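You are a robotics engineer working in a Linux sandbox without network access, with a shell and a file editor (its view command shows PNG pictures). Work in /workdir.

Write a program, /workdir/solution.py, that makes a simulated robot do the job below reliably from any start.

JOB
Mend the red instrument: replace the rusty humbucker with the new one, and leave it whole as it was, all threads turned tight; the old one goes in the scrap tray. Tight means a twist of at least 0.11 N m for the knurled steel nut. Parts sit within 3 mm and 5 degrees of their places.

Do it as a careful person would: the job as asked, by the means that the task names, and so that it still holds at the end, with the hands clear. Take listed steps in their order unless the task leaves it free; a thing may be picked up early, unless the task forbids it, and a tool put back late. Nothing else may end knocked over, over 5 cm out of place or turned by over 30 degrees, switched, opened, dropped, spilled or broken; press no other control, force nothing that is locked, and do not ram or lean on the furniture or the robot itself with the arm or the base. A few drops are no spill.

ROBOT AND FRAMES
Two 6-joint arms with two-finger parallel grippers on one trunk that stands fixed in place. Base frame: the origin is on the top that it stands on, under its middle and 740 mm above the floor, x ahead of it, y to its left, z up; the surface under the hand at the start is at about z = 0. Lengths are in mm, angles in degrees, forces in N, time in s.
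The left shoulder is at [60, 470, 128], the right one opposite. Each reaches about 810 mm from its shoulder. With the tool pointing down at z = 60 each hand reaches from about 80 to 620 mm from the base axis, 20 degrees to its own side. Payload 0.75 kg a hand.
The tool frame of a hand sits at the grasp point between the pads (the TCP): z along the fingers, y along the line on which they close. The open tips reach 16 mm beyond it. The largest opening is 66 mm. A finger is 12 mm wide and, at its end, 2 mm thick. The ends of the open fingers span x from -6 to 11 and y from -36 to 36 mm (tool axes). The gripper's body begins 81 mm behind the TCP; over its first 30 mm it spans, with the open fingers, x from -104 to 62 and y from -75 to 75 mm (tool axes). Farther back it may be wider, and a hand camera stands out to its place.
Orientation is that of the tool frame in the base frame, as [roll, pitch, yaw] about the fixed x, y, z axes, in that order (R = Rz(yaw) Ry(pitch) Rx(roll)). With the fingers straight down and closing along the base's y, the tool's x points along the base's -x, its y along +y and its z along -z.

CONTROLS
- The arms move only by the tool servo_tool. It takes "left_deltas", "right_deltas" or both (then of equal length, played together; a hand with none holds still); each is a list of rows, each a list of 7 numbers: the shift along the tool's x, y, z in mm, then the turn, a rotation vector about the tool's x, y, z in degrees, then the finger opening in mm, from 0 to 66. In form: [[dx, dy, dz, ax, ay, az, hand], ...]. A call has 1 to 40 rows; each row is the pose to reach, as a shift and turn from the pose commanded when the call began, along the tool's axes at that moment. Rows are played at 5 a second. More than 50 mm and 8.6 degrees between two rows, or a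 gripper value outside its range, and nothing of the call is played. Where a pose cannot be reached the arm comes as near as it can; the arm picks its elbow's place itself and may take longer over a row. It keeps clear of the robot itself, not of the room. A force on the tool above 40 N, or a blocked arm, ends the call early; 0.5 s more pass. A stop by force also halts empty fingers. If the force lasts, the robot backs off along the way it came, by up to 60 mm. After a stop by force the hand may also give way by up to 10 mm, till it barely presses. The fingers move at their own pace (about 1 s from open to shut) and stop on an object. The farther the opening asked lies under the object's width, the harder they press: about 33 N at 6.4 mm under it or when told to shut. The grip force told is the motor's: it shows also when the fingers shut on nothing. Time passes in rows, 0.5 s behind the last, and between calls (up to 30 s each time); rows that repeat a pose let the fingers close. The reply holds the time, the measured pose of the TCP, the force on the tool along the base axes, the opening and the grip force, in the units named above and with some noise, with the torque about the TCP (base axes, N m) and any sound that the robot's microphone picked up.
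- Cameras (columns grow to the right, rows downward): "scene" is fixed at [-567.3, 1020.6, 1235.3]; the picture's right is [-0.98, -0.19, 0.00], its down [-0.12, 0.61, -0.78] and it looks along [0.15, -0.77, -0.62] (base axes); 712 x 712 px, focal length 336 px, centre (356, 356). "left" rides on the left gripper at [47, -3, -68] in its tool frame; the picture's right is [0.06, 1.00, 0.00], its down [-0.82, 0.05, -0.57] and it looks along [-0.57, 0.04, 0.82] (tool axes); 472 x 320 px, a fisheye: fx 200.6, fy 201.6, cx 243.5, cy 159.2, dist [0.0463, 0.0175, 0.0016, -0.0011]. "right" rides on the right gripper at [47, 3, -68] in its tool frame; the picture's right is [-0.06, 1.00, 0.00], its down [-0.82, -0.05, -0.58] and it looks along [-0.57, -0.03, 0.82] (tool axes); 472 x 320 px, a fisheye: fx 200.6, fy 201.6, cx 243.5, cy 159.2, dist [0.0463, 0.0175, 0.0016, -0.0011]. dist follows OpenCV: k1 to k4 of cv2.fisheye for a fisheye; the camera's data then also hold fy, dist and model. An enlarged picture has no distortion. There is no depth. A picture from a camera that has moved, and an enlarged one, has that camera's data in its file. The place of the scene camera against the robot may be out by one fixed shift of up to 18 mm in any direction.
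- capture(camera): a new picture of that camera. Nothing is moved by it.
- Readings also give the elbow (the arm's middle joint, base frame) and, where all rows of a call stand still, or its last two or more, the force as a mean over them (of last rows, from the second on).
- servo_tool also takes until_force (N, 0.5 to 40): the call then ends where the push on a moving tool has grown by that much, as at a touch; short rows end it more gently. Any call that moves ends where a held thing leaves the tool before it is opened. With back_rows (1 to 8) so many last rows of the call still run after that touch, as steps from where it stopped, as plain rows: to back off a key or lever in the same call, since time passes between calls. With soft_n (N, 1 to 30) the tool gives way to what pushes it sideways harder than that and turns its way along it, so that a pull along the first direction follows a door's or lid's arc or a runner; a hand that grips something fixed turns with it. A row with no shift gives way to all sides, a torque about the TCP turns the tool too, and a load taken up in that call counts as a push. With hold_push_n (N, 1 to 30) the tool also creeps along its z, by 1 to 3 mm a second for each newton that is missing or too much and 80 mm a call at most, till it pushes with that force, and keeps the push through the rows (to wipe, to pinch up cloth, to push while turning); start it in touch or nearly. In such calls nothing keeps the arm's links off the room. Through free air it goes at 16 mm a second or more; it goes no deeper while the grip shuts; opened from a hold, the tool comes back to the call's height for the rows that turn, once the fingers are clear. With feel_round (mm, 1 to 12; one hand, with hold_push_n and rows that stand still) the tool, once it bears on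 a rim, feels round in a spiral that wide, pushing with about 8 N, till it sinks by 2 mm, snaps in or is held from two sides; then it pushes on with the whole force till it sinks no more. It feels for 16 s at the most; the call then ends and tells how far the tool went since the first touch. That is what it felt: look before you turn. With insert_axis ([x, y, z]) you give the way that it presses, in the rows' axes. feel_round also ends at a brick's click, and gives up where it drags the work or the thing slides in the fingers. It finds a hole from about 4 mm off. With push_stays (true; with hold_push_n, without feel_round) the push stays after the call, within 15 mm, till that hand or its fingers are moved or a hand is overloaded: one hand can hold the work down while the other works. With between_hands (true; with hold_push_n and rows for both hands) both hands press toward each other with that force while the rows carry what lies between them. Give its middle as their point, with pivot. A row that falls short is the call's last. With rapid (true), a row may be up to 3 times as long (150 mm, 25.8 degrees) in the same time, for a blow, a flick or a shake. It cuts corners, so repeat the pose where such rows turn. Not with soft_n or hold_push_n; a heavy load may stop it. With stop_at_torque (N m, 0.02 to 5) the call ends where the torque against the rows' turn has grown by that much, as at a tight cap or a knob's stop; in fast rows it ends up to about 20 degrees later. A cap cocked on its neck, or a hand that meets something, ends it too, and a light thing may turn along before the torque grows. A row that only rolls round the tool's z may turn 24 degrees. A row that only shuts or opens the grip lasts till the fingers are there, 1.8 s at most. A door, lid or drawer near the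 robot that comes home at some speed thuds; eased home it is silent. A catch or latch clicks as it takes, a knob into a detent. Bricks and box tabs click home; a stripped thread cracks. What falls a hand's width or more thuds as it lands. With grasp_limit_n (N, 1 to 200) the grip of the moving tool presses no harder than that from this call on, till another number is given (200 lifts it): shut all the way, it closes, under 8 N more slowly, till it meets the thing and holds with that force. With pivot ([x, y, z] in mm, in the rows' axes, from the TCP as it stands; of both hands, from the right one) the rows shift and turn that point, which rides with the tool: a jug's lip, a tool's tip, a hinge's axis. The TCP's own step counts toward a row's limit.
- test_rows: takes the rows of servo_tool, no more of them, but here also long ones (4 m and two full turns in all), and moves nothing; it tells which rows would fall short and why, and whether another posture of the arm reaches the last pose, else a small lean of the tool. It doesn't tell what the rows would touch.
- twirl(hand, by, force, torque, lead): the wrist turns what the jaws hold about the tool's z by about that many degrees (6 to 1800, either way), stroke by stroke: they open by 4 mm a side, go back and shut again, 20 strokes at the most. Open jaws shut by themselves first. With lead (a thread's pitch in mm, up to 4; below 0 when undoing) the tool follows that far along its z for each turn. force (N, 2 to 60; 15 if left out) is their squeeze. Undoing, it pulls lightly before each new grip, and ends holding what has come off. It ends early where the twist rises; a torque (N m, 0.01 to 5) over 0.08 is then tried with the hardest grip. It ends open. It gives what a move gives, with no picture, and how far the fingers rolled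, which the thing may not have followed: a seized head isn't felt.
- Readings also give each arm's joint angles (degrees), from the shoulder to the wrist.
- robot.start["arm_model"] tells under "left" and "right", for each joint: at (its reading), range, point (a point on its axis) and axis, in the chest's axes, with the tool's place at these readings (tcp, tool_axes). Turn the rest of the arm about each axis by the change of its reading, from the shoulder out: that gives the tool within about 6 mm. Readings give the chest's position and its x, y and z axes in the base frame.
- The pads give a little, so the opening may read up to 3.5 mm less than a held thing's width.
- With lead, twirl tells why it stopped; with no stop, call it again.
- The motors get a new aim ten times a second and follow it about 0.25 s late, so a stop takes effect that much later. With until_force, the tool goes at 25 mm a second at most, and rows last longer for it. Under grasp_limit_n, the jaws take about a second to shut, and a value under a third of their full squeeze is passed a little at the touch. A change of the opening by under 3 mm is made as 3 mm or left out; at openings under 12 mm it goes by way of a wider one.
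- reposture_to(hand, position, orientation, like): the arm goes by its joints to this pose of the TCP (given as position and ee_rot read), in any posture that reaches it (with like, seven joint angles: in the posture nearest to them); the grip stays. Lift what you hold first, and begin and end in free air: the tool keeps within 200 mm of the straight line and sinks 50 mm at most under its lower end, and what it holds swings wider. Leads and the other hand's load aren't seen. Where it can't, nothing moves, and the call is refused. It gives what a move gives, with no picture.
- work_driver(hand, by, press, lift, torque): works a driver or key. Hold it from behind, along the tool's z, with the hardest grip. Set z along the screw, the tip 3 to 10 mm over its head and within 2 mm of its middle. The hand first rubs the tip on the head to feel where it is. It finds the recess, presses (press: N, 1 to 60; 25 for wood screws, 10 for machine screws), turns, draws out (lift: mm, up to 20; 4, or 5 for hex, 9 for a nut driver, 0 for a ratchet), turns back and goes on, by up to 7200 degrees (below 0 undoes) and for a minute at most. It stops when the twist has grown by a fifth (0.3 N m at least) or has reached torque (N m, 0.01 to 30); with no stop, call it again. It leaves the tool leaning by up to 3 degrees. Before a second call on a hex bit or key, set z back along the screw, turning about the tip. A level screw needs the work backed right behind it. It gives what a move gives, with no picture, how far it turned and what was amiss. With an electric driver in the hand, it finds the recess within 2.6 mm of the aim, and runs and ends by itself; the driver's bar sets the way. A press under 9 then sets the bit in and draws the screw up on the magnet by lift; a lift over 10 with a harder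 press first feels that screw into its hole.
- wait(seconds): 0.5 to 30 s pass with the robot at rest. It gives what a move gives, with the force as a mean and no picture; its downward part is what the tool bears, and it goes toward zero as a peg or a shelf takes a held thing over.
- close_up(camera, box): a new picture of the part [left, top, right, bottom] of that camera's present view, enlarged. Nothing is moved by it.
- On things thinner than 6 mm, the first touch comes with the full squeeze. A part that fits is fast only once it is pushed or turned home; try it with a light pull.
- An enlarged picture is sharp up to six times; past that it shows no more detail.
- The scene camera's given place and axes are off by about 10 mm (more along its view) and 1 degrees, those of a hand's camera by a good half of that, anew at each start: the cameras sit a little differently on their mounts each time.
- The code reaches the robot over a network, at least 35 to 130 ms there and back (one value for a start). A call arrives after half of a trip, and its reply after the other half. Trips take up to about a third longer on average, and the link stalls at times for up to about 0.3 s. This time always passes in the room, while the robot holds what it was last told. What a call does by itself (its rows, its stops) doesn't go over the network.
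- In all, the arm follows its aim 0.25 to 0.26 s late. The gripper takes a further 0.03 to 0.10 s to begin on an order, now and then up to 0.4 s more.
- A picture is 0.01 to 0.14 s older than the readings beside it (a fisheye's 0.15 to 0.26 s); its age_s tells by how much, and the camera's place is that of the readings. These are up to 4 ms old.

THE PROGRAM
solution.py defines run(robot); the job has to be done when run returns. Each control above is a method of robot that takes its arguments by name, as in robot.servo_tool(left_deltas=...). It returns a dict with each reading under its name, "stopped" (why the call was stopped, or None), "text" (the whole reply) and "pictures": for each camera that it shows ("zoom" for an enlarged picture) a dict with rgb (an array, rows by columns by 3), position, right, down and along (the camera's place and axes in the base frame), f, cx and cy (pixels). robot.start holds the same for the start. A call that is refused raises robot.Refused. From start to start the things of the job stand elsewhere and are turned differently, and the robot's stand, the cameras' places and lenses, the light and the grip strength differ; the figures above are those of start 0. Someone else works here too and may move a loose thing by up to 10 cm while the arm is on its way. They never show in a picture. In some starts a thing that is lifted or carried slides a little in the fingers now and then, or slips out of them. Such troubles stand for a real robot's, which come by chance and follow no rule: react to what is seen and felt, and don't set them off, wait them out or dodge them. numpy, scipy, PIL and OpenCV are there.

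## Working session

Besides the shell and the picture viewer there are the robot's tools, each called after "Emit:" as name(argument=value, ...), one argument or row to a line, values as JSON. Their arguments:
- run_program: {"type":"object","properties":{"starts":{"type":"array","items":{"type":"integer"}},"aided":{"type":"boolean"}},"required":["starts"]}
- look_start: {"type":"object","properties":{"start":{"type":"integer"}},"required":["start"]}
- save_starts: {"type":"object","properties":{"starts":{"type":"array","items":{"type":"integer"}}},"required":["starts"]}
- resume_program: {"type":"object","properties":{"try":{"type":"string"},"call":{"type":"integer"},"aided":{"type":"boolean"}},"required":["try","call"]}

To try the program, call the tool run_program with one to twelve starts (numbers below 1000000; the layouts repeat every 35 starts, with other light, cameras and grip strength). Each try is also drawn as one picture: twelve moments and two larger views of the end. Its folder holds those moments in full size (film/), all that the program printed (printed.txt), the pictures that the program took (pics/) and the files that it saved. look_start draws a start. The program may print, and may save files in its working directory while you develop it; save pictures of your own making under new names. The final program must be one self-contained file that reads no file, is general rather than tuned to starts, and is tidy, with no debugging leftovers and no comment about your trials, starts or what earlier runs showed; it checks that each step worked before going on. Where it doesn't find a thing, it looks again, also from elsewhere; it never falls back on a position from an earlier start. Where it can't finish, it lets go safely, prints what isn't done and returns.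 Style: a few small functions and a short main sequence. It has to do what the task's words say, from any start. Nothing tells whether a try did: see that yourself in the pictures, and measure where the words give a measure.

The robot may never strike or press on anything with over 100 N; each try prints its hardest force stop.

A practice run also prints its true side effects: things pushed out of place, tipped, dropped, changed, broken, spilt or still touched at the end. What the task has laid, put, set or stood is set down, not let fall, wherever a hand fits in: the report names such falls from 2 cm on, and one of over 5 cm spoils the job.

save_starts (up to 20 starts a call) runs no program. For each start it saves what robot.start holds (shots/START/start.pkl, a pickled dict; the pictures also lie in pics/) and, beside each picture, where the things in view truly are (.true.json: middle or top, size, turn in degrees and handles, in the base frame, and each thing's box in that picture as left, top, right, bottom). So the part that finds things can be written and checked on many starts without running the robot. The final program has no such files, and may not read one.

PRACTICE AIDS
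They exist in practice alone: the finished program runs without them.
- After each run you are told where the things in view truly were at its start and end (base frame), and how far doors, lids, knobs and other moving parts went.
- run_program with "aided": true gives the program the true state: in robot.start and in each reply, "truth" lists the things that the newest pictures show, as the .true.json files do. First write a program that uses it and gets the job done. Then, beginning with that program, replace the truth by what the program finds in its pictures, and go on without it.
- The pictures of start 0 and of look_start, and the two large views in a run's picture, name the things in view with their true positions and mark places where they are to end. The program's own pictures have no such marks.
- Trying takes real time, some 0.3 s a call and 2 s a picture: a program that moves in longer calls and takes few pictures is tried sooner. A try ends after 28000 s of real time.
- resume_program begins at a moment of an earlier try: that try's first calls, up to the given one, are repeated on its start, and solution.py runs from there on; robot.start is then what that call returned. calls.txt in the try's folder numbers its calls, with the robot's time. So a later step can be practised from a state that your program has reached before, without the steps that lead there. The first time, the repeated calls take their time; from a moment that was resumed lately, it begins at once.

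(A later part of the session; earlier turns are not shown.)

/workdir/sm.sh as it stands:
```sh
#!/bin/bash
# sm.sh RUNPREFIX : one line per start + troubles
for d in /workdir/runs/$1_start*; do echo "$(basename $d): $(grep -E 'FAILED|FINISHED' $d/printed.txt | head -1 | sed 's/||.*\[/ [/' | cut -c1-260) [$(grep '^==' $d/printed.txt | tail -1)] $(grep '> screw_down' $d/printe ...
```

Emit:
run_program(
  starts=[133,134,135,136,137,138,139,140,141,142,143,144],
)

```text
start 133: the program ran to its end; ended at 1590 s after 1312 calls; force stops 0; side effects: none; picture: runs/057_start133/film.png
truly, at the start (base frame, mm): new humbucker middle [94.0, -134.0, 14.0], turned 3.0 degrees; scratch plate middle [349.0, 17.0, 58.0], turned -90.0 degrees; knurled steel nut middle [277.0, 65.0, 56.0], turned -90.0 degrees; knurled steel nut middle [270.0, 15.0, 56.0], turned -90.0 degrees; knurled steel nut middle [266.0, -33.0, 56.0], turned -90.0 degrees; dome knob middle [277.0, 65.0, 71.0], turned -90.0 degrees; dome knob middle [270.0, 15.0, 71.0], turned -90.0 degrees; rusty humbucker middle [366.0, -13.0, 50.0], turned -90.0 degrees; scrap tray top [297.0, -423.0, 4.0], turned -90.0 degrees; scrap tray middle [297.0, -423.0, 15.0], turned -90.0 degrees; leaflet middle [627.0, -78.0, 133.0], turned -91.0 degrees; bass tuner middle [202.0, 325.0, 28.0], turned -92.0 degrees
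truly, at the end (base frame, mm): new humbucker middle [365.0, -13.0, 50.0], turned -90.0 degrees; scratch plate middle [349.0, 17.0, 58.0], turned -90.0 degrees; knurled steel nut middle [277.0, 65.0, 56.0], turned -94.0 degrees; knurled steel nut middle [270.0, 15.0, 56.0], turned -55.0 degrees; knurled steel nut middle [266.0, -33.0, 56.0], turned -79.0 degrees; dome knob middle [277.0, 65.0, 71.0], turned -94.0 degrees; dome knob middle [270.0, 15.0, 71.0], turned -93.0 degrees; rusty humbucker middle [281.0, -427.0, 18.0], turned 179.0 degrees; scrap tray top [297.0, -423.0, 4.0], turned -90.0 degrees; bass tuner middle [202.0, 325.0, 28.0], turned -92.0 degrees; scrap tray middle [297.0, -423.0, 15.0], turned -90.0 degrees; bass tuner middle [204.0, 440.0, 28.0], turned -88.0 degrees; bass neck middle [415.0, 566.0, 13.0], turned -90.0 degrees; bass tuner middle [201.0, 555.0, 28.0], turned -94.0 degrees; leaflet middle [627.0, -78.0, 133.0], turned -91.0 degrees; folded teal t-shirt middle [324.0, -648.0, 31.0], turned -89.0 degrees

start 134: the program ran to its end; ended at 6267 s after 4543 calls; force stops 0; side effects: dome knob is still touched; picture: runs/057_start134/film.png
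truly, at the start (base frame, mm): new humbucker middle [157.0, -212.0, 14.0], turned -102.0 degrees; scratch plate middle [349.0, 17.0, 58.0], turned -90.0 degrees; knurled steel nut middle [277.0, 65.0, 56.0], turned -90.0 degrees; knurled steel nut middle [270.0, 15.0, 56.0], turned -90.0 degrees; knurled steel nut middle [266.0, -33.0, 56.0], turned -90.0 degrees; dome knob middle [277.0, 65.0, 71.0], turned -90.0 degrees; dome knob middle [270.0, 15.0, 71.0], turned -90.0 degrees; rusty humbucker middle [366.0, -13.0, 50.0], turned -90.0 degrees; scrap tray top [371.0, -356.0, 4.0], turned -75.0 degrees; scrap tray middle [371.0, -356.0, 15.0], turned -75.0 degrees; bass tuner middle [202.0, 325.0, 28.0], turned -92.0 degrees; leaflet middle [611.0, -205.0, 133.0], turned -86.0 degrees
truly, at the end (base frame, mm): new humbucker middle [366.0, -13.0, 50.0], turned -90.0 degrees; scratch plate middle [350.0, 16.0, 58.0], turned -90.0 degrees; knurled steel nut middle [277.0, 65.0, 56.0], turned -140.0 degrees; knurled steel nut middle [270.0, 15.0, 56.0], turned -98.0 degrees; knurled steel nut middle [266.0, -33.0, 56.0], turned -93.0 degrees; dome knob middle [277.0, 65.0, 71.0], turned -90.0 degrees; dome knob middle [256.0, 15.0, 89.0], turned -121.0 degrees; rusty humbucker middle [359.0, -363.0, 18.0], turned -165.0 degrees; scrap tray top [371.0, -356.0, 4.0], turned -75.0 degrees; scrap tray middle [371.0, -356.0, 15.0], turned -75.0 degrees; bass tuner middle [202.0, 325.0, 28.0], turned -92.0 degrees; leaflet middle [611.0, -205.0, 133.0], turned -86.0 degrees; folded teal t-shirt middle [324.0, -648.0, 31.0], turned -89.0 degrees; folded teal t-shirt middle [327.0, -644.0, 10.0], turned -91.0 degrees

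start 135: the program ran to its end; ended at 1627 s after 1279 calls; force stops 0; side effects: none; picture: runs/057_start135/film.png
truly, at the start (base frame, mm): new humbucker middle [202.0, -308.0, 14.0], turned 12.0 degrees; scratch plate middle [349.0, 17.0, 58.0], turned -90.0 degrees; knurled steel nut middle [277.0, 65.0, 56.0], turned -90.0 degrees; knurled steel nut middle [270.0, 15.0, 56.0], turned -90.0 degrees; knurled steel nut middle [266.0, -33.0, 56.0], turned -90.0 degrees; dome knob middle [277.0, 65.0, 71.0], turned -90.0 degrees; dome knob middle [270.0, 15.0, 71.0], turned -90.0 degrees; rusty humbucker middle [366.0, -13.0, 50.0], turned -90.0 degrees; scrap tray top [408.0, -399.0, 4.0], turned -91.0 degrees; scrap tray middle [408.0, -399.0, 15.0], turned -91.0 degrees; leaflet middle [601.0, -166.0, 133.0], turned -88.0 degrees; folded teal t-shirt middle [324.0, -648.0, 31.0], turned -89.0 degrees; folded teal t-shirt middle [327.0, -644.0, 10.0], turned -91.0 degrees; bass tuner middle [202.0, 325.0, 28.0], turned -92.0 degrees
truly, at the end (base frame, mm): new humbucker middle [366.0, -13.0, 50.0], turned 90.0 degrees; scratch plate middle [349.0, 16.0, 58.0], turned -90.0 degrees; knurled steel nut middle [277.0, 65.0, 56.0], turned -104.0 degrees; knurled steel nut middle [270.0, 15.0, 56.0], turned -91.0 degrees; knurled steel nut middle [266.0, -33.0, 56.0], turned -93.0 degrees; dome knob middle [277.0, 65.0, 71.0], turned -87.0 degrees; dome knob middle [270.0, 15.0, 71.0], turned -95.0 degrees; rusty humbucker middle [395.0, -404.0, 18.0], turned 179.0 degrees; scrap tray top [408.0, -399.0, 4.0], turned -91.0 degrees; bass tuner middle [202.0, 325.0, 28.0], turned -92.0 degrees; scrap tray middle [408.0, -399.0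, 15.0], turned -91.0 degrees; bass tuner middle [204.0, 440.0, 28.0], turned -88.0 degrees; leaflet middle [601.0, -166.0, 133.0], turned -88.0 degrees; bass neck middle [415.0, 566.0, 13.0], turned -90.0 degrees; bass tuner middle [201.0, 555.0, 28.0], turned -94.0 degrees; folded teal t-shirt middle [324.0, -648.0, 31.0], turned -89.0 degrees

start 136: the program ran to its end; ended at 795 s after 502 calls; force stops 0; side effects: plate nut is still touched; picture: runs/057_start136/film.png
truly, at the start (base frame, mm): new humbucker middle [137.0, -188.0, 14.0], turned 26.0 degrees; scratch plate middle [349.0, -33.0, 58.0], turned -90.0 degrees; knurled steel nut middle [266.0, -83.0, 56.0], turned -90.0 degrees; rusty humbucker middle [366.0, -63.0, 50.0], turned -90.0 degrees; scrap tray top [286.0, -438.0, 4.0], turned 53.0 degrees; bass neck middle [415.0, 516.0, 13.0], turned -90.0 degrees; scrap tray middle [286.0, -438.0, 15.0], turned 53.0 degrees; bass tuner middle [201.0, 505.0, 28.0], turned -94.0 degrees; bass tuner middle [204.0, 390.0, 28.0], turned -88.0 degrees; bass tuner middle [204.0, 620.0, 28.0], turned -87.0 degrees; leaflet middle [606.0, 707.0, 133.0], turned -90.0 degrees; bass tuner middle [202.0, 275.0, 28.0], turned -92.0 degrees; folded teal t-shirt middle [324.0, -698.0, 31.0], turned -89.0 degrees; folded teal t-shirt middle [327.0, -694.0, 10.0], turned -91.0 degrees; leaflet middle [608.0, -117.0, 133.0], turned -85.0 degrees
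truly, at the end (base frame, mm): new humbucker middle [137.0, -188.0, 14.0], turned 26.0 degrees; scratch plate middle [349.0, -33.0, 58.0], turned -90.0 degrees; knurled steel nut middle [203.0, -374.0, 4.0], turned 105.0 degrees; rusty humbucker middle [366.0, -63.0, 50.0], turned -90.0 degrees; scrap tray top [286.0, -438.0, 4.0], turned 53.0 degrees; scrap tray middle [286.0, -438.0, 15.0], turned 53.0 degrees; bass tuner middle [202.0, 275.0, 28.0], turned -92.0 degrees; bass tuner middle [204.0, 390.0, 28.0], turned -88.0 degrees; bass neck middle [415.0, 516.0, 13.0], turned -90.0 degrees; folded teal t-shirt middle [327.0, -694.0, 10.0], turned -91.0 degrees; folded teal t-shirt middle [324.0, -698.0, 31.0], turned -89.0 degrees; bass tuner middle [201.0, 505.0, 28.0], turned -94.0 degrees; bass tuner middle [204.0, 620.0, 28.0], turned -87.0 degrees

start 137: the program ran to its end; ended at 1455 s after 1150 calls; force stops 0; side effects: none; picture: runs/057_start137/film.png
truly, at the start (base frame, mm): new humbucker middle [168.0, -298.0, 14.0], turned -105.0 degrees; scratch plate middle [349.0, 17.0, 58.0], turned -90.0 degrees; knurled steel nut middle [277.0, 65.0, 56.0], turned -90.0 degrees; knurled steel nut middle [270.0, 15.0, 56.0], turned -90.0 degrees; knurled steel nut middle [266.0, -33.0, 56.0], turned -90.0 degrees; dome knob middle [277.0, 65.0, 71.0], turned -90.0 degrees; dome knob middle [270.0, 15.0, 71.0], turned -90.0 degrees; rusty humbucker middle [366.0, -13.0, 50.0], turned -90.0 degrees; scrap tray top [412.0, -388.0, 4.0], turned -86.0 degrees; scrap tray middle [412.0, -388.0, 15.0], turned -86.0 degrees; leaflet middle [597.0, -81.0, 133.0], turned -89.0 degrees; bass tuner middle [202.0, 325.0, 28.0],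 turned -92.0 degrees; folded teal t-shirt middle [324.0, -648.0, 31.0], turned -89.0 degrees; folded teal t-shirt middle [327.0, -644.0, 10.0], turned -91.0 degrees
truly, at the end (base frame, mm): new humbucker middle [366.0, -13.0, 50.0], turned -90.0 degrees; scratch plate middle [350.0, 16.0, 58.0], turned -90.0 degrees; knurled steel nut middle [277.0, 65.0, 56.0], turned -94.0 degrees; knurled steel nut middle [270.0, 15.0, 56.0], turned -94.0 degrees; knurled steel nut middle [266.0, -33.0, 56.0], turned -105.0 degrees; dome knob middle [277.0, 65.0, 71.0], turned -91.0 degrees; dome knob middle [270.0, 15.0, 71.0], turned -88.0 degrees; rusty humbucker middle [398.0, -386.0, 18.0], turned -177.0 degrees; scrap tray top [412.0, -388.0, 4.0], turned -86.0 degrees; bass tuner middle [202.0, 325.0, 28.0], turned -92.0 degrees; scrap tray middle [412.0, -388.0, 15.0], turned -86.0 degrees; bass tuner middle [204.0, 440.0, 28.0], turned -88.0 degrees; bass neck middle [415.0, 566.0, 13.0], turned -90.0 degrees; leaflet middle [597.0, -81.0, 133.0], turned -89.0 degrees; bass tuner middle [201.0, 555.0, 28.0], turned -94.0 degrees; folded teal t-shirt middle [324.0, -648.0, 31.0], turned -89.0 degrees

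start 138: the program ran to its end; ended at 1616 s after 1283 calls; force stops 0; side effects: none; picture: runs/057_start138/film.png
truly, at the start (base frame, mm): new humbucker middle [181.0, -46.0, 14.0], turned -38.0 degrees; scratch plate middle [349.0, 17.0, 58.0], turned -90.0 degrees; knurled steel nut middle [277.0, 65.0, 56.0], turned -90.0 degrees; knurled steel nut middle [270.0, 15.0, 56.0], turned -90.0 degrees; knurled steel nut middle [266.0, -33.0, 56.0], turned -90.0 degrees; dome knob middle [277.0, 65.0, 71.0], turned -90.0 degrees; dome knob middle [270.0, 15.0, 71.0], turned -90.0 degrees; rusty humbucker middle [366.0, -13.0, 50.0], turned -90.0 degrees; scrap tray top [275.0, -337.0, 4.0], turned -103.0 degrees; scrap tray middle [275.0, -337.0, 15.0], turned -103.0 degrees; leaflet middle [603.0, -131.0, 133.0], turned -89.0 degrees; bass tuner middle [202.0, 325.0, 28.0], turned -92.0 degrees
truly, at the end (base frame, mm): new humbucker middle [366.0, -13.0, 50.0], turned -90.0 degrees; scratch plate middle [349.0, 16.0, 58.0], turned -91.0 degrees; knurled steel nut middle [277.0, 65.0, 56.0], turned -105.0 degrees; knurled steel nut middle [270.0, 15.0, 56.0], turned -152.0 degrees; knurled steel nut middle [266.0, -33.0, 56.0], turned -159.0 degrees; dome knob middle [277.0, 65.0, 71.0], turned -84.0 degrees; dome knob middle [270.0, 15.0, 71.0], turned -90.0 degrees; rusty humbucker middle [263.0, -338.0, 18.0], turned 166.0 degrees; scrap tray top [276.0, -337.0, 4.0], turned -103.0 degrees; scrap tray middle [276.0, -337.0, 15.0], turned -103.0 degrees; bass tuner middle [202.0, 325.0, 28.0], turned -92.0 degrees; bass tuner middle [204.0, 440.0, 28.0], turned -88.0 degrees; leaflet middle [603.0, -131.0, 133.0], turned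 -89.0 degrees; bass neck middle [415.0, 566.0, 13.0], turned -90.0 degrees; bass tuner middle [201.0, 555.0, 28.0], turned -94.0 degrees; folded teal t-shirt middle [324.0, -648.0, 31.0], turned -89.0 degrees

start 139: the program ran to its end; ended at 1583 s after 1254 calls; force stops 0; side effects: none; picture: runs/057_start139/film.png
truly, at the start (base frame, mm): new humbucker middle [227.0, -301.0, 14.0], turned 134.0 degrees; scratch plate middle [349.0, 17.0, 58.0], turned -90.0 degrees; knurled steel nut middle [277.0, 65.0, 56.0], turned -90.0 degrees; knurled steel nut middle [270.0, 15.0, 56.0], turned -90.0 degrees; knurled steel nut middle [266.0, -33.0, 56.0], turned -90.0 degrees; dome knob middle [277.0, 65.0, 71.0], turned -90.0 degrees; dome knob middle [270.0, 15.0, 71.0], turned -90.0 degrees; rusty humbucker middle [366.0, -13.0, 50.0], turned -90.0 degrees; scrap tray top [410.0, -328.0, 4.0], turned -97.0 degrees; scrap tray middle [410.0, -328.0, 15.0], turned -97.0 degrees; leaflet middle [616.0, -139.0, 133.0], turned -87.0 degrees; bass tuner middle [202.0, 325.0, 28.0], turned -92.0 degrees; folded teal t-shirt middle [324.0, -648.0, 31.0], turned -89.0 degrees; folded teal t-shirt middle [327.0, -644.0, 10.0], turned -91.0 degrees
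truly, at the end (base frame, mm): new humbucker middle [366.0, -13.0, 50.0], turned 90.0 degrees; scratch plate middle [350.0, 16.0, 58.0], turned -90.0 degrees; knurled steel nut middle [277.0, 65.0, 56.0], turned -122.0 degrees; knurled steel nut middle [270.0, 15.0, 56.0], turned -153.0 degrees; knurled steel nut middle [266.0, -33.0, 56.0], turned -60.0 degrees; dome knob middle [277.0, 65.0, 71.0], turned -86.0 degrees; dome knob middle [270.0, 15.0, 71.0], turned -91.0 degrees; rusty humbucker middle [396.0, -331.0, 18.0], turned 172.0 degrees; scrap tray top [410.0, -328.0, 4.0], turned -97.0 degrees; scrap tray middle [410.0, -328.0, 15.0], turned -97.0 degrees; bass tuner middle [202.0, 325.0, 28.0], turned -92.0 degrees; bass tuner middle [204.0, 440.0, 28.0], turned -88.0 degrees; leaflet middle [616.0, -139.0, 133.0], turned -87.0 degrees; bass neck middle [415.0, 566.0, 13.0], turned -90.0 degrees; bass tuner middle [201.0, 555.0, 28.0], turned -94.0 degrees; folded teal t-shirt middle [324.0, -648.0, 31.0], turned -89.0 degrees

start 140: the program ran to its end; ended at 1533 s after 1177 calls; force stops 0; side effects: none; picture: runs/057_start140/film.png
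truly, at the start (base frame, mm): new humbucker middle [169.0, -265.0, 14.0], turned 145.0 degrees; scratch plate middle [349.0, 17.0, 58.0], turned -90.0 degrees; knurled steel nut middle [266.0, -33.0, 56.0], turned -90.0 degrees; dome knob middle [277.0, 65.0, 71.0], turned -90.0 degrees; dome knob middle [270.0, 15.0, 71.0], turned -90.0 degrees; rusty humbucker middle [366.0, -13.0, 50.0], turned -90.0 degrees; scrap tray top [319.0, -349.0, 4.0], turned -81.0 degrees; scrap tray middle [319.0, -349.0, 15.0], turned -81.0 degrees; leaflet middle [616.0, -102.0, 133.0], turned -93.0 degrees; folded teal t-shirt middle [324.0, -648.0, 31.0], turned -89.0 degrees; bass tuner middle [202.0, 325.0, 28.0], turned -92.0 degrees; folded teal t-shirt middle [327.0, -644.0, 10.0], turned -91.0 degrees
truly, at the end (base frame, mm): new humbucker middle [366.0, -13.0, 50.0], turned 90.0 degrees; scratch plate middle [350.0, 16.0, 58.0], turned -90.0 degrees; knurled steel nut middle [277.0, 65.0, 56.0], turned -95.0 degrees; knurled steel nut middle [270.0, 15.0, 56.0], turned -114.0 degrees; knurled steel nut middle [266.0, -33.0, 56.0], turned -109.0 degrees; dome knob middle [277.0, 65.0, 71.0], turned -93.0 degrees; dome knob middle [270.0, 15.0, 71.0], turned -86.0 degrees; rusty humbucker middle [313.0, -351.0, 18.0], turned -171.0 degrees; scrap tray top [319.0, -349.0, 4.0], turned -81.0 degrees; scrap tray middle [319.0, -349.0, 15.0], turned -81.0 degrees; bass tuner middle [202.0, 325.0, 28.0], turned -92.0 degrees; bass tuner middle [204.0, 440.0, 28.0], turned -88.0 degrees; bass neck middle [415.0, 566.0, 13.0], turned -90.0 degrees; leaflet middle [616.0, -102.0, 133.0], turned -93.0 degrees; bass tuner middle [201.0, 555.0, 28.0], turned -94.0 degrees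; folded teal t-shirt middle [324.0, -648.0, 31.0], turned -89.0 degrees

start 141: the program ran to its end; ended at 1554 s after 1210 calls; force stops 0; side effects: none; picture: runs/057_start141/film.png
truly, at the start (base frame, mm): new humbucker middle [253.0, -275.0, 14.0], turned 87.0 degrees; scratch plate middle [349.0, 17.0, 58.0], turned -90.0 degrees; knurled steel nut middle [277.0, 65.0, 56.0], turned -90.0 degrees; knurled steel nut middle [270.0, 15.0, 56.0], turned -90.0 degrees; knurled steel nut middle [266.0, -33.0, 56.0], turned -90.0 degrees; dome knob middle [277.0, 65.0, 71.0], turned -90.0 degrees; dome knob middle [270.0, 15.0, 71.0], turned -90.0 degrees; rusty humbucker middle [366.0, -13.0, 50.0], turned -90.0 degrees; scrap tray top [519.0, -424.0, 4.0], turned -85.0 degrees; scrap tray middle [519.0, -424.0, 15.0], turned -85.0 degrees; leaflet middle [623.0, -112.0, 133.0], turned -92.0 degrees; bass tuner middle [202.0, 325.0, 28.0], turned -92.0 degrees; folded teal t-shirt middle [324.0, -648.0, 31.0], turned -89.0 degrees
truly, at the end (base frame, mm): new humbucker middle [366.0, -13.0, 50.0], turned 90.0 degrees; scratch plate middle [350.0, 16.0, 58.0], turned -90.0 degrees; knurled steel nut middle [277.0, 65.0, 56.0], turned -108.0 degrees; knurled steel nut middle [270.0, 15.0, 56.0], turned -116.0 degrees; knurled steel nut middle [266.0, -33.0, 56.0], turned -96.0 degrees; dome knob middle [277.0, 65.0, 71.0], turned -89.0 degrees; dome knob middle [270.0, 15.0, 71.0], turned -87.0 degrees; rusty humbucker middle [509.0, -428.0, 18.0], turned -175.0 degrees; scrap tray top [519.0, -424.0, 4.0], turned -85.0 degrees; bass tuner middle [202.0, 325.0, 28.0], turned -92.0 degrees; bass tuner middle [204.0, 440.0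, 28.0], turned -88.0 degrees; scrap tray middle [519.0, -424.0, 15.0], turned -85.0 degrees; bass neck middle [415.0, 566.0, 13.0], turned -90.0 degrees; bass tuner middle [201.0, 555.0, 28.0], turned -94.0 degrees; leaflet middle [623.0, -112.0, 133.0], turned -92.0 degrees; folded teal t-shirt middle [324.0, -648.0, 31.0], turned -89.0 degrees

start 142: the program ran to its end; ended at 1484 s after 1210 calls; force stops 0; side effects: none; picture: runs/057_start142/film.png
truly, at the start (base frame, mm): new humbucker middle [267.0, -391.0, 14.0], turned -76.0 degrees; scratch plate middle [349.0, 17.0, 58.0], turned -90.0 degrees; knurled steel nut middle [277.0, 65.0, 56.0], turned -90.0 degrees; knurled steel nut middle [270.0, 15.0, 56.0], turned -90.0 degrees; knurled steel nut middle [266.0, -33.0, 56.0], turned -90.0 degrees; dome knob middle [277.0, 65.0, 71.0], turned -90.0 degrees; dome knob middle [270.0, 15.0, 71.0], turned -90.0 degrees; rusty humbucker middle [366.0, -13.0, 50.0], turned -90.0 degrees; scrap tray top [433.0, -359.0, 4.0], turned -101.0 degrees; bass neck middle [415.0, 566.0, 13.0], turned -90.0 degrees; scrap tray middle [433.0, -359.0, 15.0], turned -101.0 degrees; bass tuner middle [204.0, 440.0, 28.0], turned -88.0 degrees; bass tuner middle [201.0, 555.0, 28.0], turned -94.0 degrees; bass tuner middle [202.0, 325.0, 28.0], turned -92.0 degrees; leaflet middle [630.0, -210.0, 133.0], turned -90.0 degrees; bass tuner middle [204.0, 670.0, 28.0], turned -87.0 degrees
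truly, at the end (base frame, mm): new humbucker middle [367.0, -13.0, 50.0], turned -90.0 degrees; scratch plate middle [349.0, 16.0, 58.0], turned -90.0 degrees; knurled steel nut middle [277.0, 65.0, 56.0], turned -90.0 degrees; knurled steel nut middle [270.0, 15.0, 56.0], turned -128.0 degrees; knurled steel nut middle [266.0, -33.0, 56.0], turned -84.0 degrees; dome knob middle [277.0, 65.0, 71.0], turned -91.0 degrees; dome knob middle [270.0, 15.0, 71.0], turned -94.0 degrees; rusty humbucker middle [422.0, -354.0, 18.0], turned 169.0 degrees; scrap tray top [433.0, -359.0, 4.0], turned -101.0 degrees; bass tuner middle [202.0, 325.0, 28.0], turned -92.0 degrees; scrap tray middle [433.0, -359.0, 15.0], turned -101.0 degrees; bass tuner middle [204.0, 440.0, 28.0], turned -88.0 degrees; leaflet middle [630.0, -210.0, 133.0], turned -90.0 degrees; bass neck middle [415.0, 566.0, 13.0], turned -90.0 degrees; bass tuner middle [201.0, 555.0, 28.0], turned -94.0 degrees; folded teal t-shirt middle [324.0, -648.0, 31.0], turned -89.0 degrees

start 143: the program ran to its end; ended at 1519 s after 1208 calls; force stops 0; side effects: none; picture: runs/057_start143/film.png
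truly, at the start (base frame, mm): new humbucker middle [237.0, -276.0, 14.0], turned 84.0 degrees; scratch plate middle [349.0, 17.0, 58.0], turned -90.0 degrees; knurled steel nut middle [277.0, 65.0, 56.0], turned -90.0 degrees; knurled steel nut middle [270.0, 15.0, 56.0], turned -90.0 degrees; knurled steel nut middle [266.0, -33.0, 56.0], turned -90.0 degrees; dome knob middle [277.0, 65.0, 71.0], turned -90.0 degrees; dome knob middle [270.0, 15.0, 71.0], turned -90.0 degrees; rusty humbucker middle [366.0, -13.0, 50.0], turned -90.0 degrees; scrap tray top [376.0, -360.0, 4.0], turned -89.0 degrees; scrap tray middle [376.0, -360.0, 15.0], turned -89.0 degrees; leaflet middle [620.0, -173.0, 133.0], turned -87.0 degrees; bass tuner middle [202.0, 325.0, 28.0], turned -92.0 degrees
truly, at the end (base frame, mm): new humbucker middle [366.0, -13.0, 50.0], turned 90.0 degrees; scratch plate middle [350.0, 16.0, 58.0], turned -90.0 degrees; knurled steel nut middle [277.0, 65.0, 56.0], turned -59.0 degrees; knurled steel nut middle [270.0, 15.0, 56.0], turned 25.0 degrees; knurled steel nut middle [266.0, -33.0, 56.0], turned 109.0 degrees; dome knob middle [277.0, 65.0, 71.0], turned -93.0 degrees; dome knob middle [270.0, 15.0, 71.0], turned -85.0 degrees; rusty humbucker middle [362.0, -361.0, 18.0], turned -180.0 degrees; scrap tray top [376.0, -360.0, 4.0], turned -89.0 degrees; bass tuner middle [202.0, 325.0, 28.0], turned -92.0 degrees; scrap tray middle [376.0, -360.0, 15.0], turned -89.0 degrees; bass tuner middle [204.0, 440.0, 28.0], turned -88.0 degrees; leaflet middle [620.0, -173.0, 133.0], turned -87.0 degrees; bass neck middle [415.0, 566.0, 13.0], turned -90.0 degrees; bass tuner middle [201.0, 555.0, 28.0], turned -94.0 degrees; folded teal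 t-shirt middle [324.0, -648.0, 31.0], turned -89.0 degrees

start 144: the program ran to its end; ended at 1400 s after 1140 calls; force stops 0; side effects: none; picture: runs/057_start144/film.png
truly, at the start (base frame, mm): new humbucker middle [174.0, -270.0, 14.0], turned -154.0 degrees; scratch plate middle [349.0, 17.0, 58.0], turned -90.0 degrees; knurled steel nut middle [277.0, 65.0, 56.0], turned -90.0 degrees; knurled steel nut middle [270.0, 15.0, 56.0], turned -90.0 degrees; knurled steel nut middle [266.0, -33.0, 56.0], turned -90.0 degrees; dome knob middle [277.0, 65.0, 71.0], turned -90.0 degrees; dome knob middle [270.0, 15.0, 71.0], turned -90.0 degrees; rusty humbucker middle [366.0, -13.0, 50.0], turned -90.0 degrees; scrap tray top [332.0, -386.0, 4.0], turned -172.0 degrees; scrap tray middle [332.0, -386.0, 15.0], turned -172.0 degrees; leaflet middle [617.0, -40.0, 133.0], turned -93.0 degrees; bass tuner middle [202.0, 325.0, 28.0], turned -92.0 degrees
truly, at the end (base frame, mm): new humbucker middle [366.0, -13.0, 50.0], turned -90.0 degrees; scratch plate middle [350.0, 16.0, 58.0], turned -90.0 degrees; knurled steel nut middle [277.0, 65.0, 56.0], turned -80.0 degrees; knurled steel nut middle [270.0, 15.0, 56.0], turned -88.0 degrees; knurled steel nut middle [266.0, -33.0, 56.0], turned -129.0 degrees; dome knob middle [277.0, 65.0, 71.0], turned -91.0 degrees; dome knob middle [270.0, 15.0, 71.0], turned -90.0 degrees; rusty humbucker middle [319.0, -392.0, 18.0], turned -173.0 degrees; scrap tray top [332.0, -386.0, 4.0], turned -172.0 degrees; bass tuner middle [202.0, 325.0, 28.0], turned -92.0 degrees; scrap tray middle [332.0, -386.0, 15.0], turned -172.0 degrees; bass tuner middle [204.0, 440.0, 28.0], turned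 -88.0 degrees; bass neck middle [415.0, 566.0, 13.0], turned -90.0 degrees; bass tuner middle [201.0, 555.0, 28.0], turned -94.0 degrees; leaflet middle [617.0, -40.0, 133.0], turned -93.0 degrees; folded teal t-shirt middle [324.0, -648.0, 31.0], turned -89.0 degrees
```

```bash
cd /workdir && ./sm.sh 057 2>&1 | head -80
```

```text
057_start133: FINISHED [== clear call 1304] 0.190 0.200 0.205  2 snaps 
057_start134: FAILED knob1 the left hand does not get hold of the knob  ['run', 'carry_out', 'push_knob_on', 'handle'] [== knob1 call 1108] 0.175 0.175 0.205  1 snaps 
 knob1  knob is not where it was
 knob1 found [121.9 121.7 -0.1 -1.4 0.4] mid [122. 122. 9.] true []
 knob1 found [130. 85.1 1.5 -0.8 2.3] mid [130. 85. 10.] true []
      2  knob1  knob has turned in the fingers
      2  knob1  knob does not go into its place
 knob1 Beginning the step again: the left hand does not get hold of the knob
      6  knob1  knob does not go into its place
 knob1 Beginning the step again: the left hand does not get hold of the knob
 knob1  knob does not go into its place
      2  knob1  knob has turned in the fingers
      2  knob1  knob does not go into its place
 knob1  knob has turned in the fingers
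 knob1 Beginning the step again: the left hand does not get hold of the knob
 knob1  knob has turned in the fingers
      2  knob1  knob does not go into its place
 knob1  knob has turned in the fingers
      2  knob1  knob does not go into its place
057_start135: FINISHED [== clear call 1271] 0.205 0.190 0.185  2 snaps 
 pull1 found [225.9 136.7 1.3 1.2 0.5] mid [226. 137. 10.] true []
057_start136: FAILED undo2 the right hand does not get hold of the nut  ['run', 'carry_out', 'undo_nut', 'take_off', 'handle'] [== undo2 call 315]  0 snaps 
      6  undo2  right hand fell short of its goal
 undo2 Beginning the step again: the right hand does not get hold of the nut
      6  undo2  right hand fell short of its goal
 undo2 Beginning the step again: the right hand does not get hold of the nut
      6  undo2  right hand fell short of its goal
 undo2 Beginning the step again: the right hand does not get hold of the nut
      6  undo2  right hand fell short of its goal
057_start137: FINISHED [== clear call 1142] 0.185 0.195 0.205  2 snaps 
 knob0  knob is not where it was
 knob0 found [179. 228.7 -1.5 2. 0.5] mid [179. 229. 7.] true []
057_start138: FINISHED [== clear call 1275] 0.190 0.195 0.185  2 snaps 
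057_start139: FINISHED [== clear call 1246] 0.190 0.185 0.185  2 snaps 
 nut2  nut is not where it was
 nut2 found [135.1 111.1 9.1 3.3 3. ] mid [135. 111. 13.] true []
 nut2  nut is not where it was
 nut2 found [118.7 125.7 9.1 -12.4 0.7] mid [119. 126. 13.] true []
057_start140: FINISHED [== clear call 1169] 0.160 0.180 0.185  2 snaps 
057_start141: FINISHED [== clear call 1202] 0.190 0.195 0.185  2 snaps 
 new  right hand fell short of its goal
 new found [ 215.6 -321. 0. -213.1 1.8] mid [ 216. -321. 13.] true []
057_start142: FINISHED [== clear call 1202] 0.205 0.185 0.195  2 snaps 
 scrap found [369.3 -2.9 35.9 0.6 0.4] mid [369. -3. 49.] true []
057_start143: FINISHED [== clear call 1200] 0.215 0.210 0.205  2 snaps 
057_start144: FINISHED [== clear call 1132] 0.190 0.190 0.200  2 snaps 
```

```bash
cd /workdir; wc -l dev/*.py; cat sm.sh st.sh build.sh
```

```text
   368 dev/a_geo.py
   351 dev/b_hand.py
   247 dev/b_hand_old.py
   190 dev/c_model.py
    26 dev/c_model_old.py
   126 dev/d_find.py
   578 dev/e_job.py
    40 dev/t1.py
    59 dev/t10.py
   115 dev/t11.py
    27 dev/t12.py
    39 dev/t2.py
    77 dev/t3.py
   115 dev/t4.py
   153 dev/t5.py
    13 dev/t6.py
    34 dev/t7.py
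    44 dev/t8.py
    42 dev/t9.py
    65 dev/x0.py
   139 dev/z_debug.py
  2848 total
#!/bin/bash
# sm.sh RUNPREFIX : one line per start + troubles
for d in /workdir/runs/$1_start*; do echo "$(basename $d): $(grep -E 'FAILED|FINISHED' $d/printed.txt | head -1 | sed 's/||.*\[/ [/' | cut -c1-260) [$(grep '^==' $d/printed.txt | tail -1)] $(grep '> screw_down' $d/printed.txt | awk '{printf "%s ",$3}') $(grep -c 'heard: snap' $d/printed.txt) snaps $(grep -o 'heard: [a-z ]*' $d/printed.txt | grep -v 'snap\|pop' | tr '\n' ' ')"; awk '/^== /{t=$2} /^Trying|^Beginning|see_held False|^DROPPED/{print "   ",t,$0} /> search/{if(t!="supplies")print "   ",t,$0}' $d/printed.txt | grep -v 'Trying again.*slipped' | sed 's/False.*/False/; s/  */ /g; s/\.0\b//g; s/Trying again: the//; s/ > search [a-z ]*\[/ found [/' | cut -c1-150 | uniq -c | sed 's/^ *1 //'; grep -A25 'CRASH' $d/printed.txt | grep -v '^$' | tail -7; done
#!/bin/bash
# st.sh RUN_startN TAG [width]: compact log of one step
awk -v T="$2" '/^== /{f=($2==T)} f' /workdir/runs/$1/printed.txt | grep -v '^$' | grep -v 'fit closed_model\|fit open_model' | sed 's/stopped in row/SIR/; s/the force on the tool changed by as much as was asked.*//; s/  */ /g' | awk 'function fl(){if(n==1)printf "%s\n",line; else if(n>1){run=run" "last":"best}; n=0} function fr(){if(run!="")print "  (best ev"run")"; run=""} / fit /{id=$3; if(id==last){if($7+0>best+0)best=$7; n++; next} fl(); last=id;best=$7;n=1;line=$0; next} {fl(); fr(); last=""; print}' | cut -c1-${3:-150}
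#!/bin/bash
# build.sh [STOP step]
cd /workdir; cat dev/a_geo.py dev/b_hand.py dev/c_model.py dev/d_find.py dev/e_job.py dev/z_debug.py > solution.py
[ -n "$1" ] && echo "STOP = ('$1',)" >> solution.py
python3 -c "exec(open('solution.py').read())"
```

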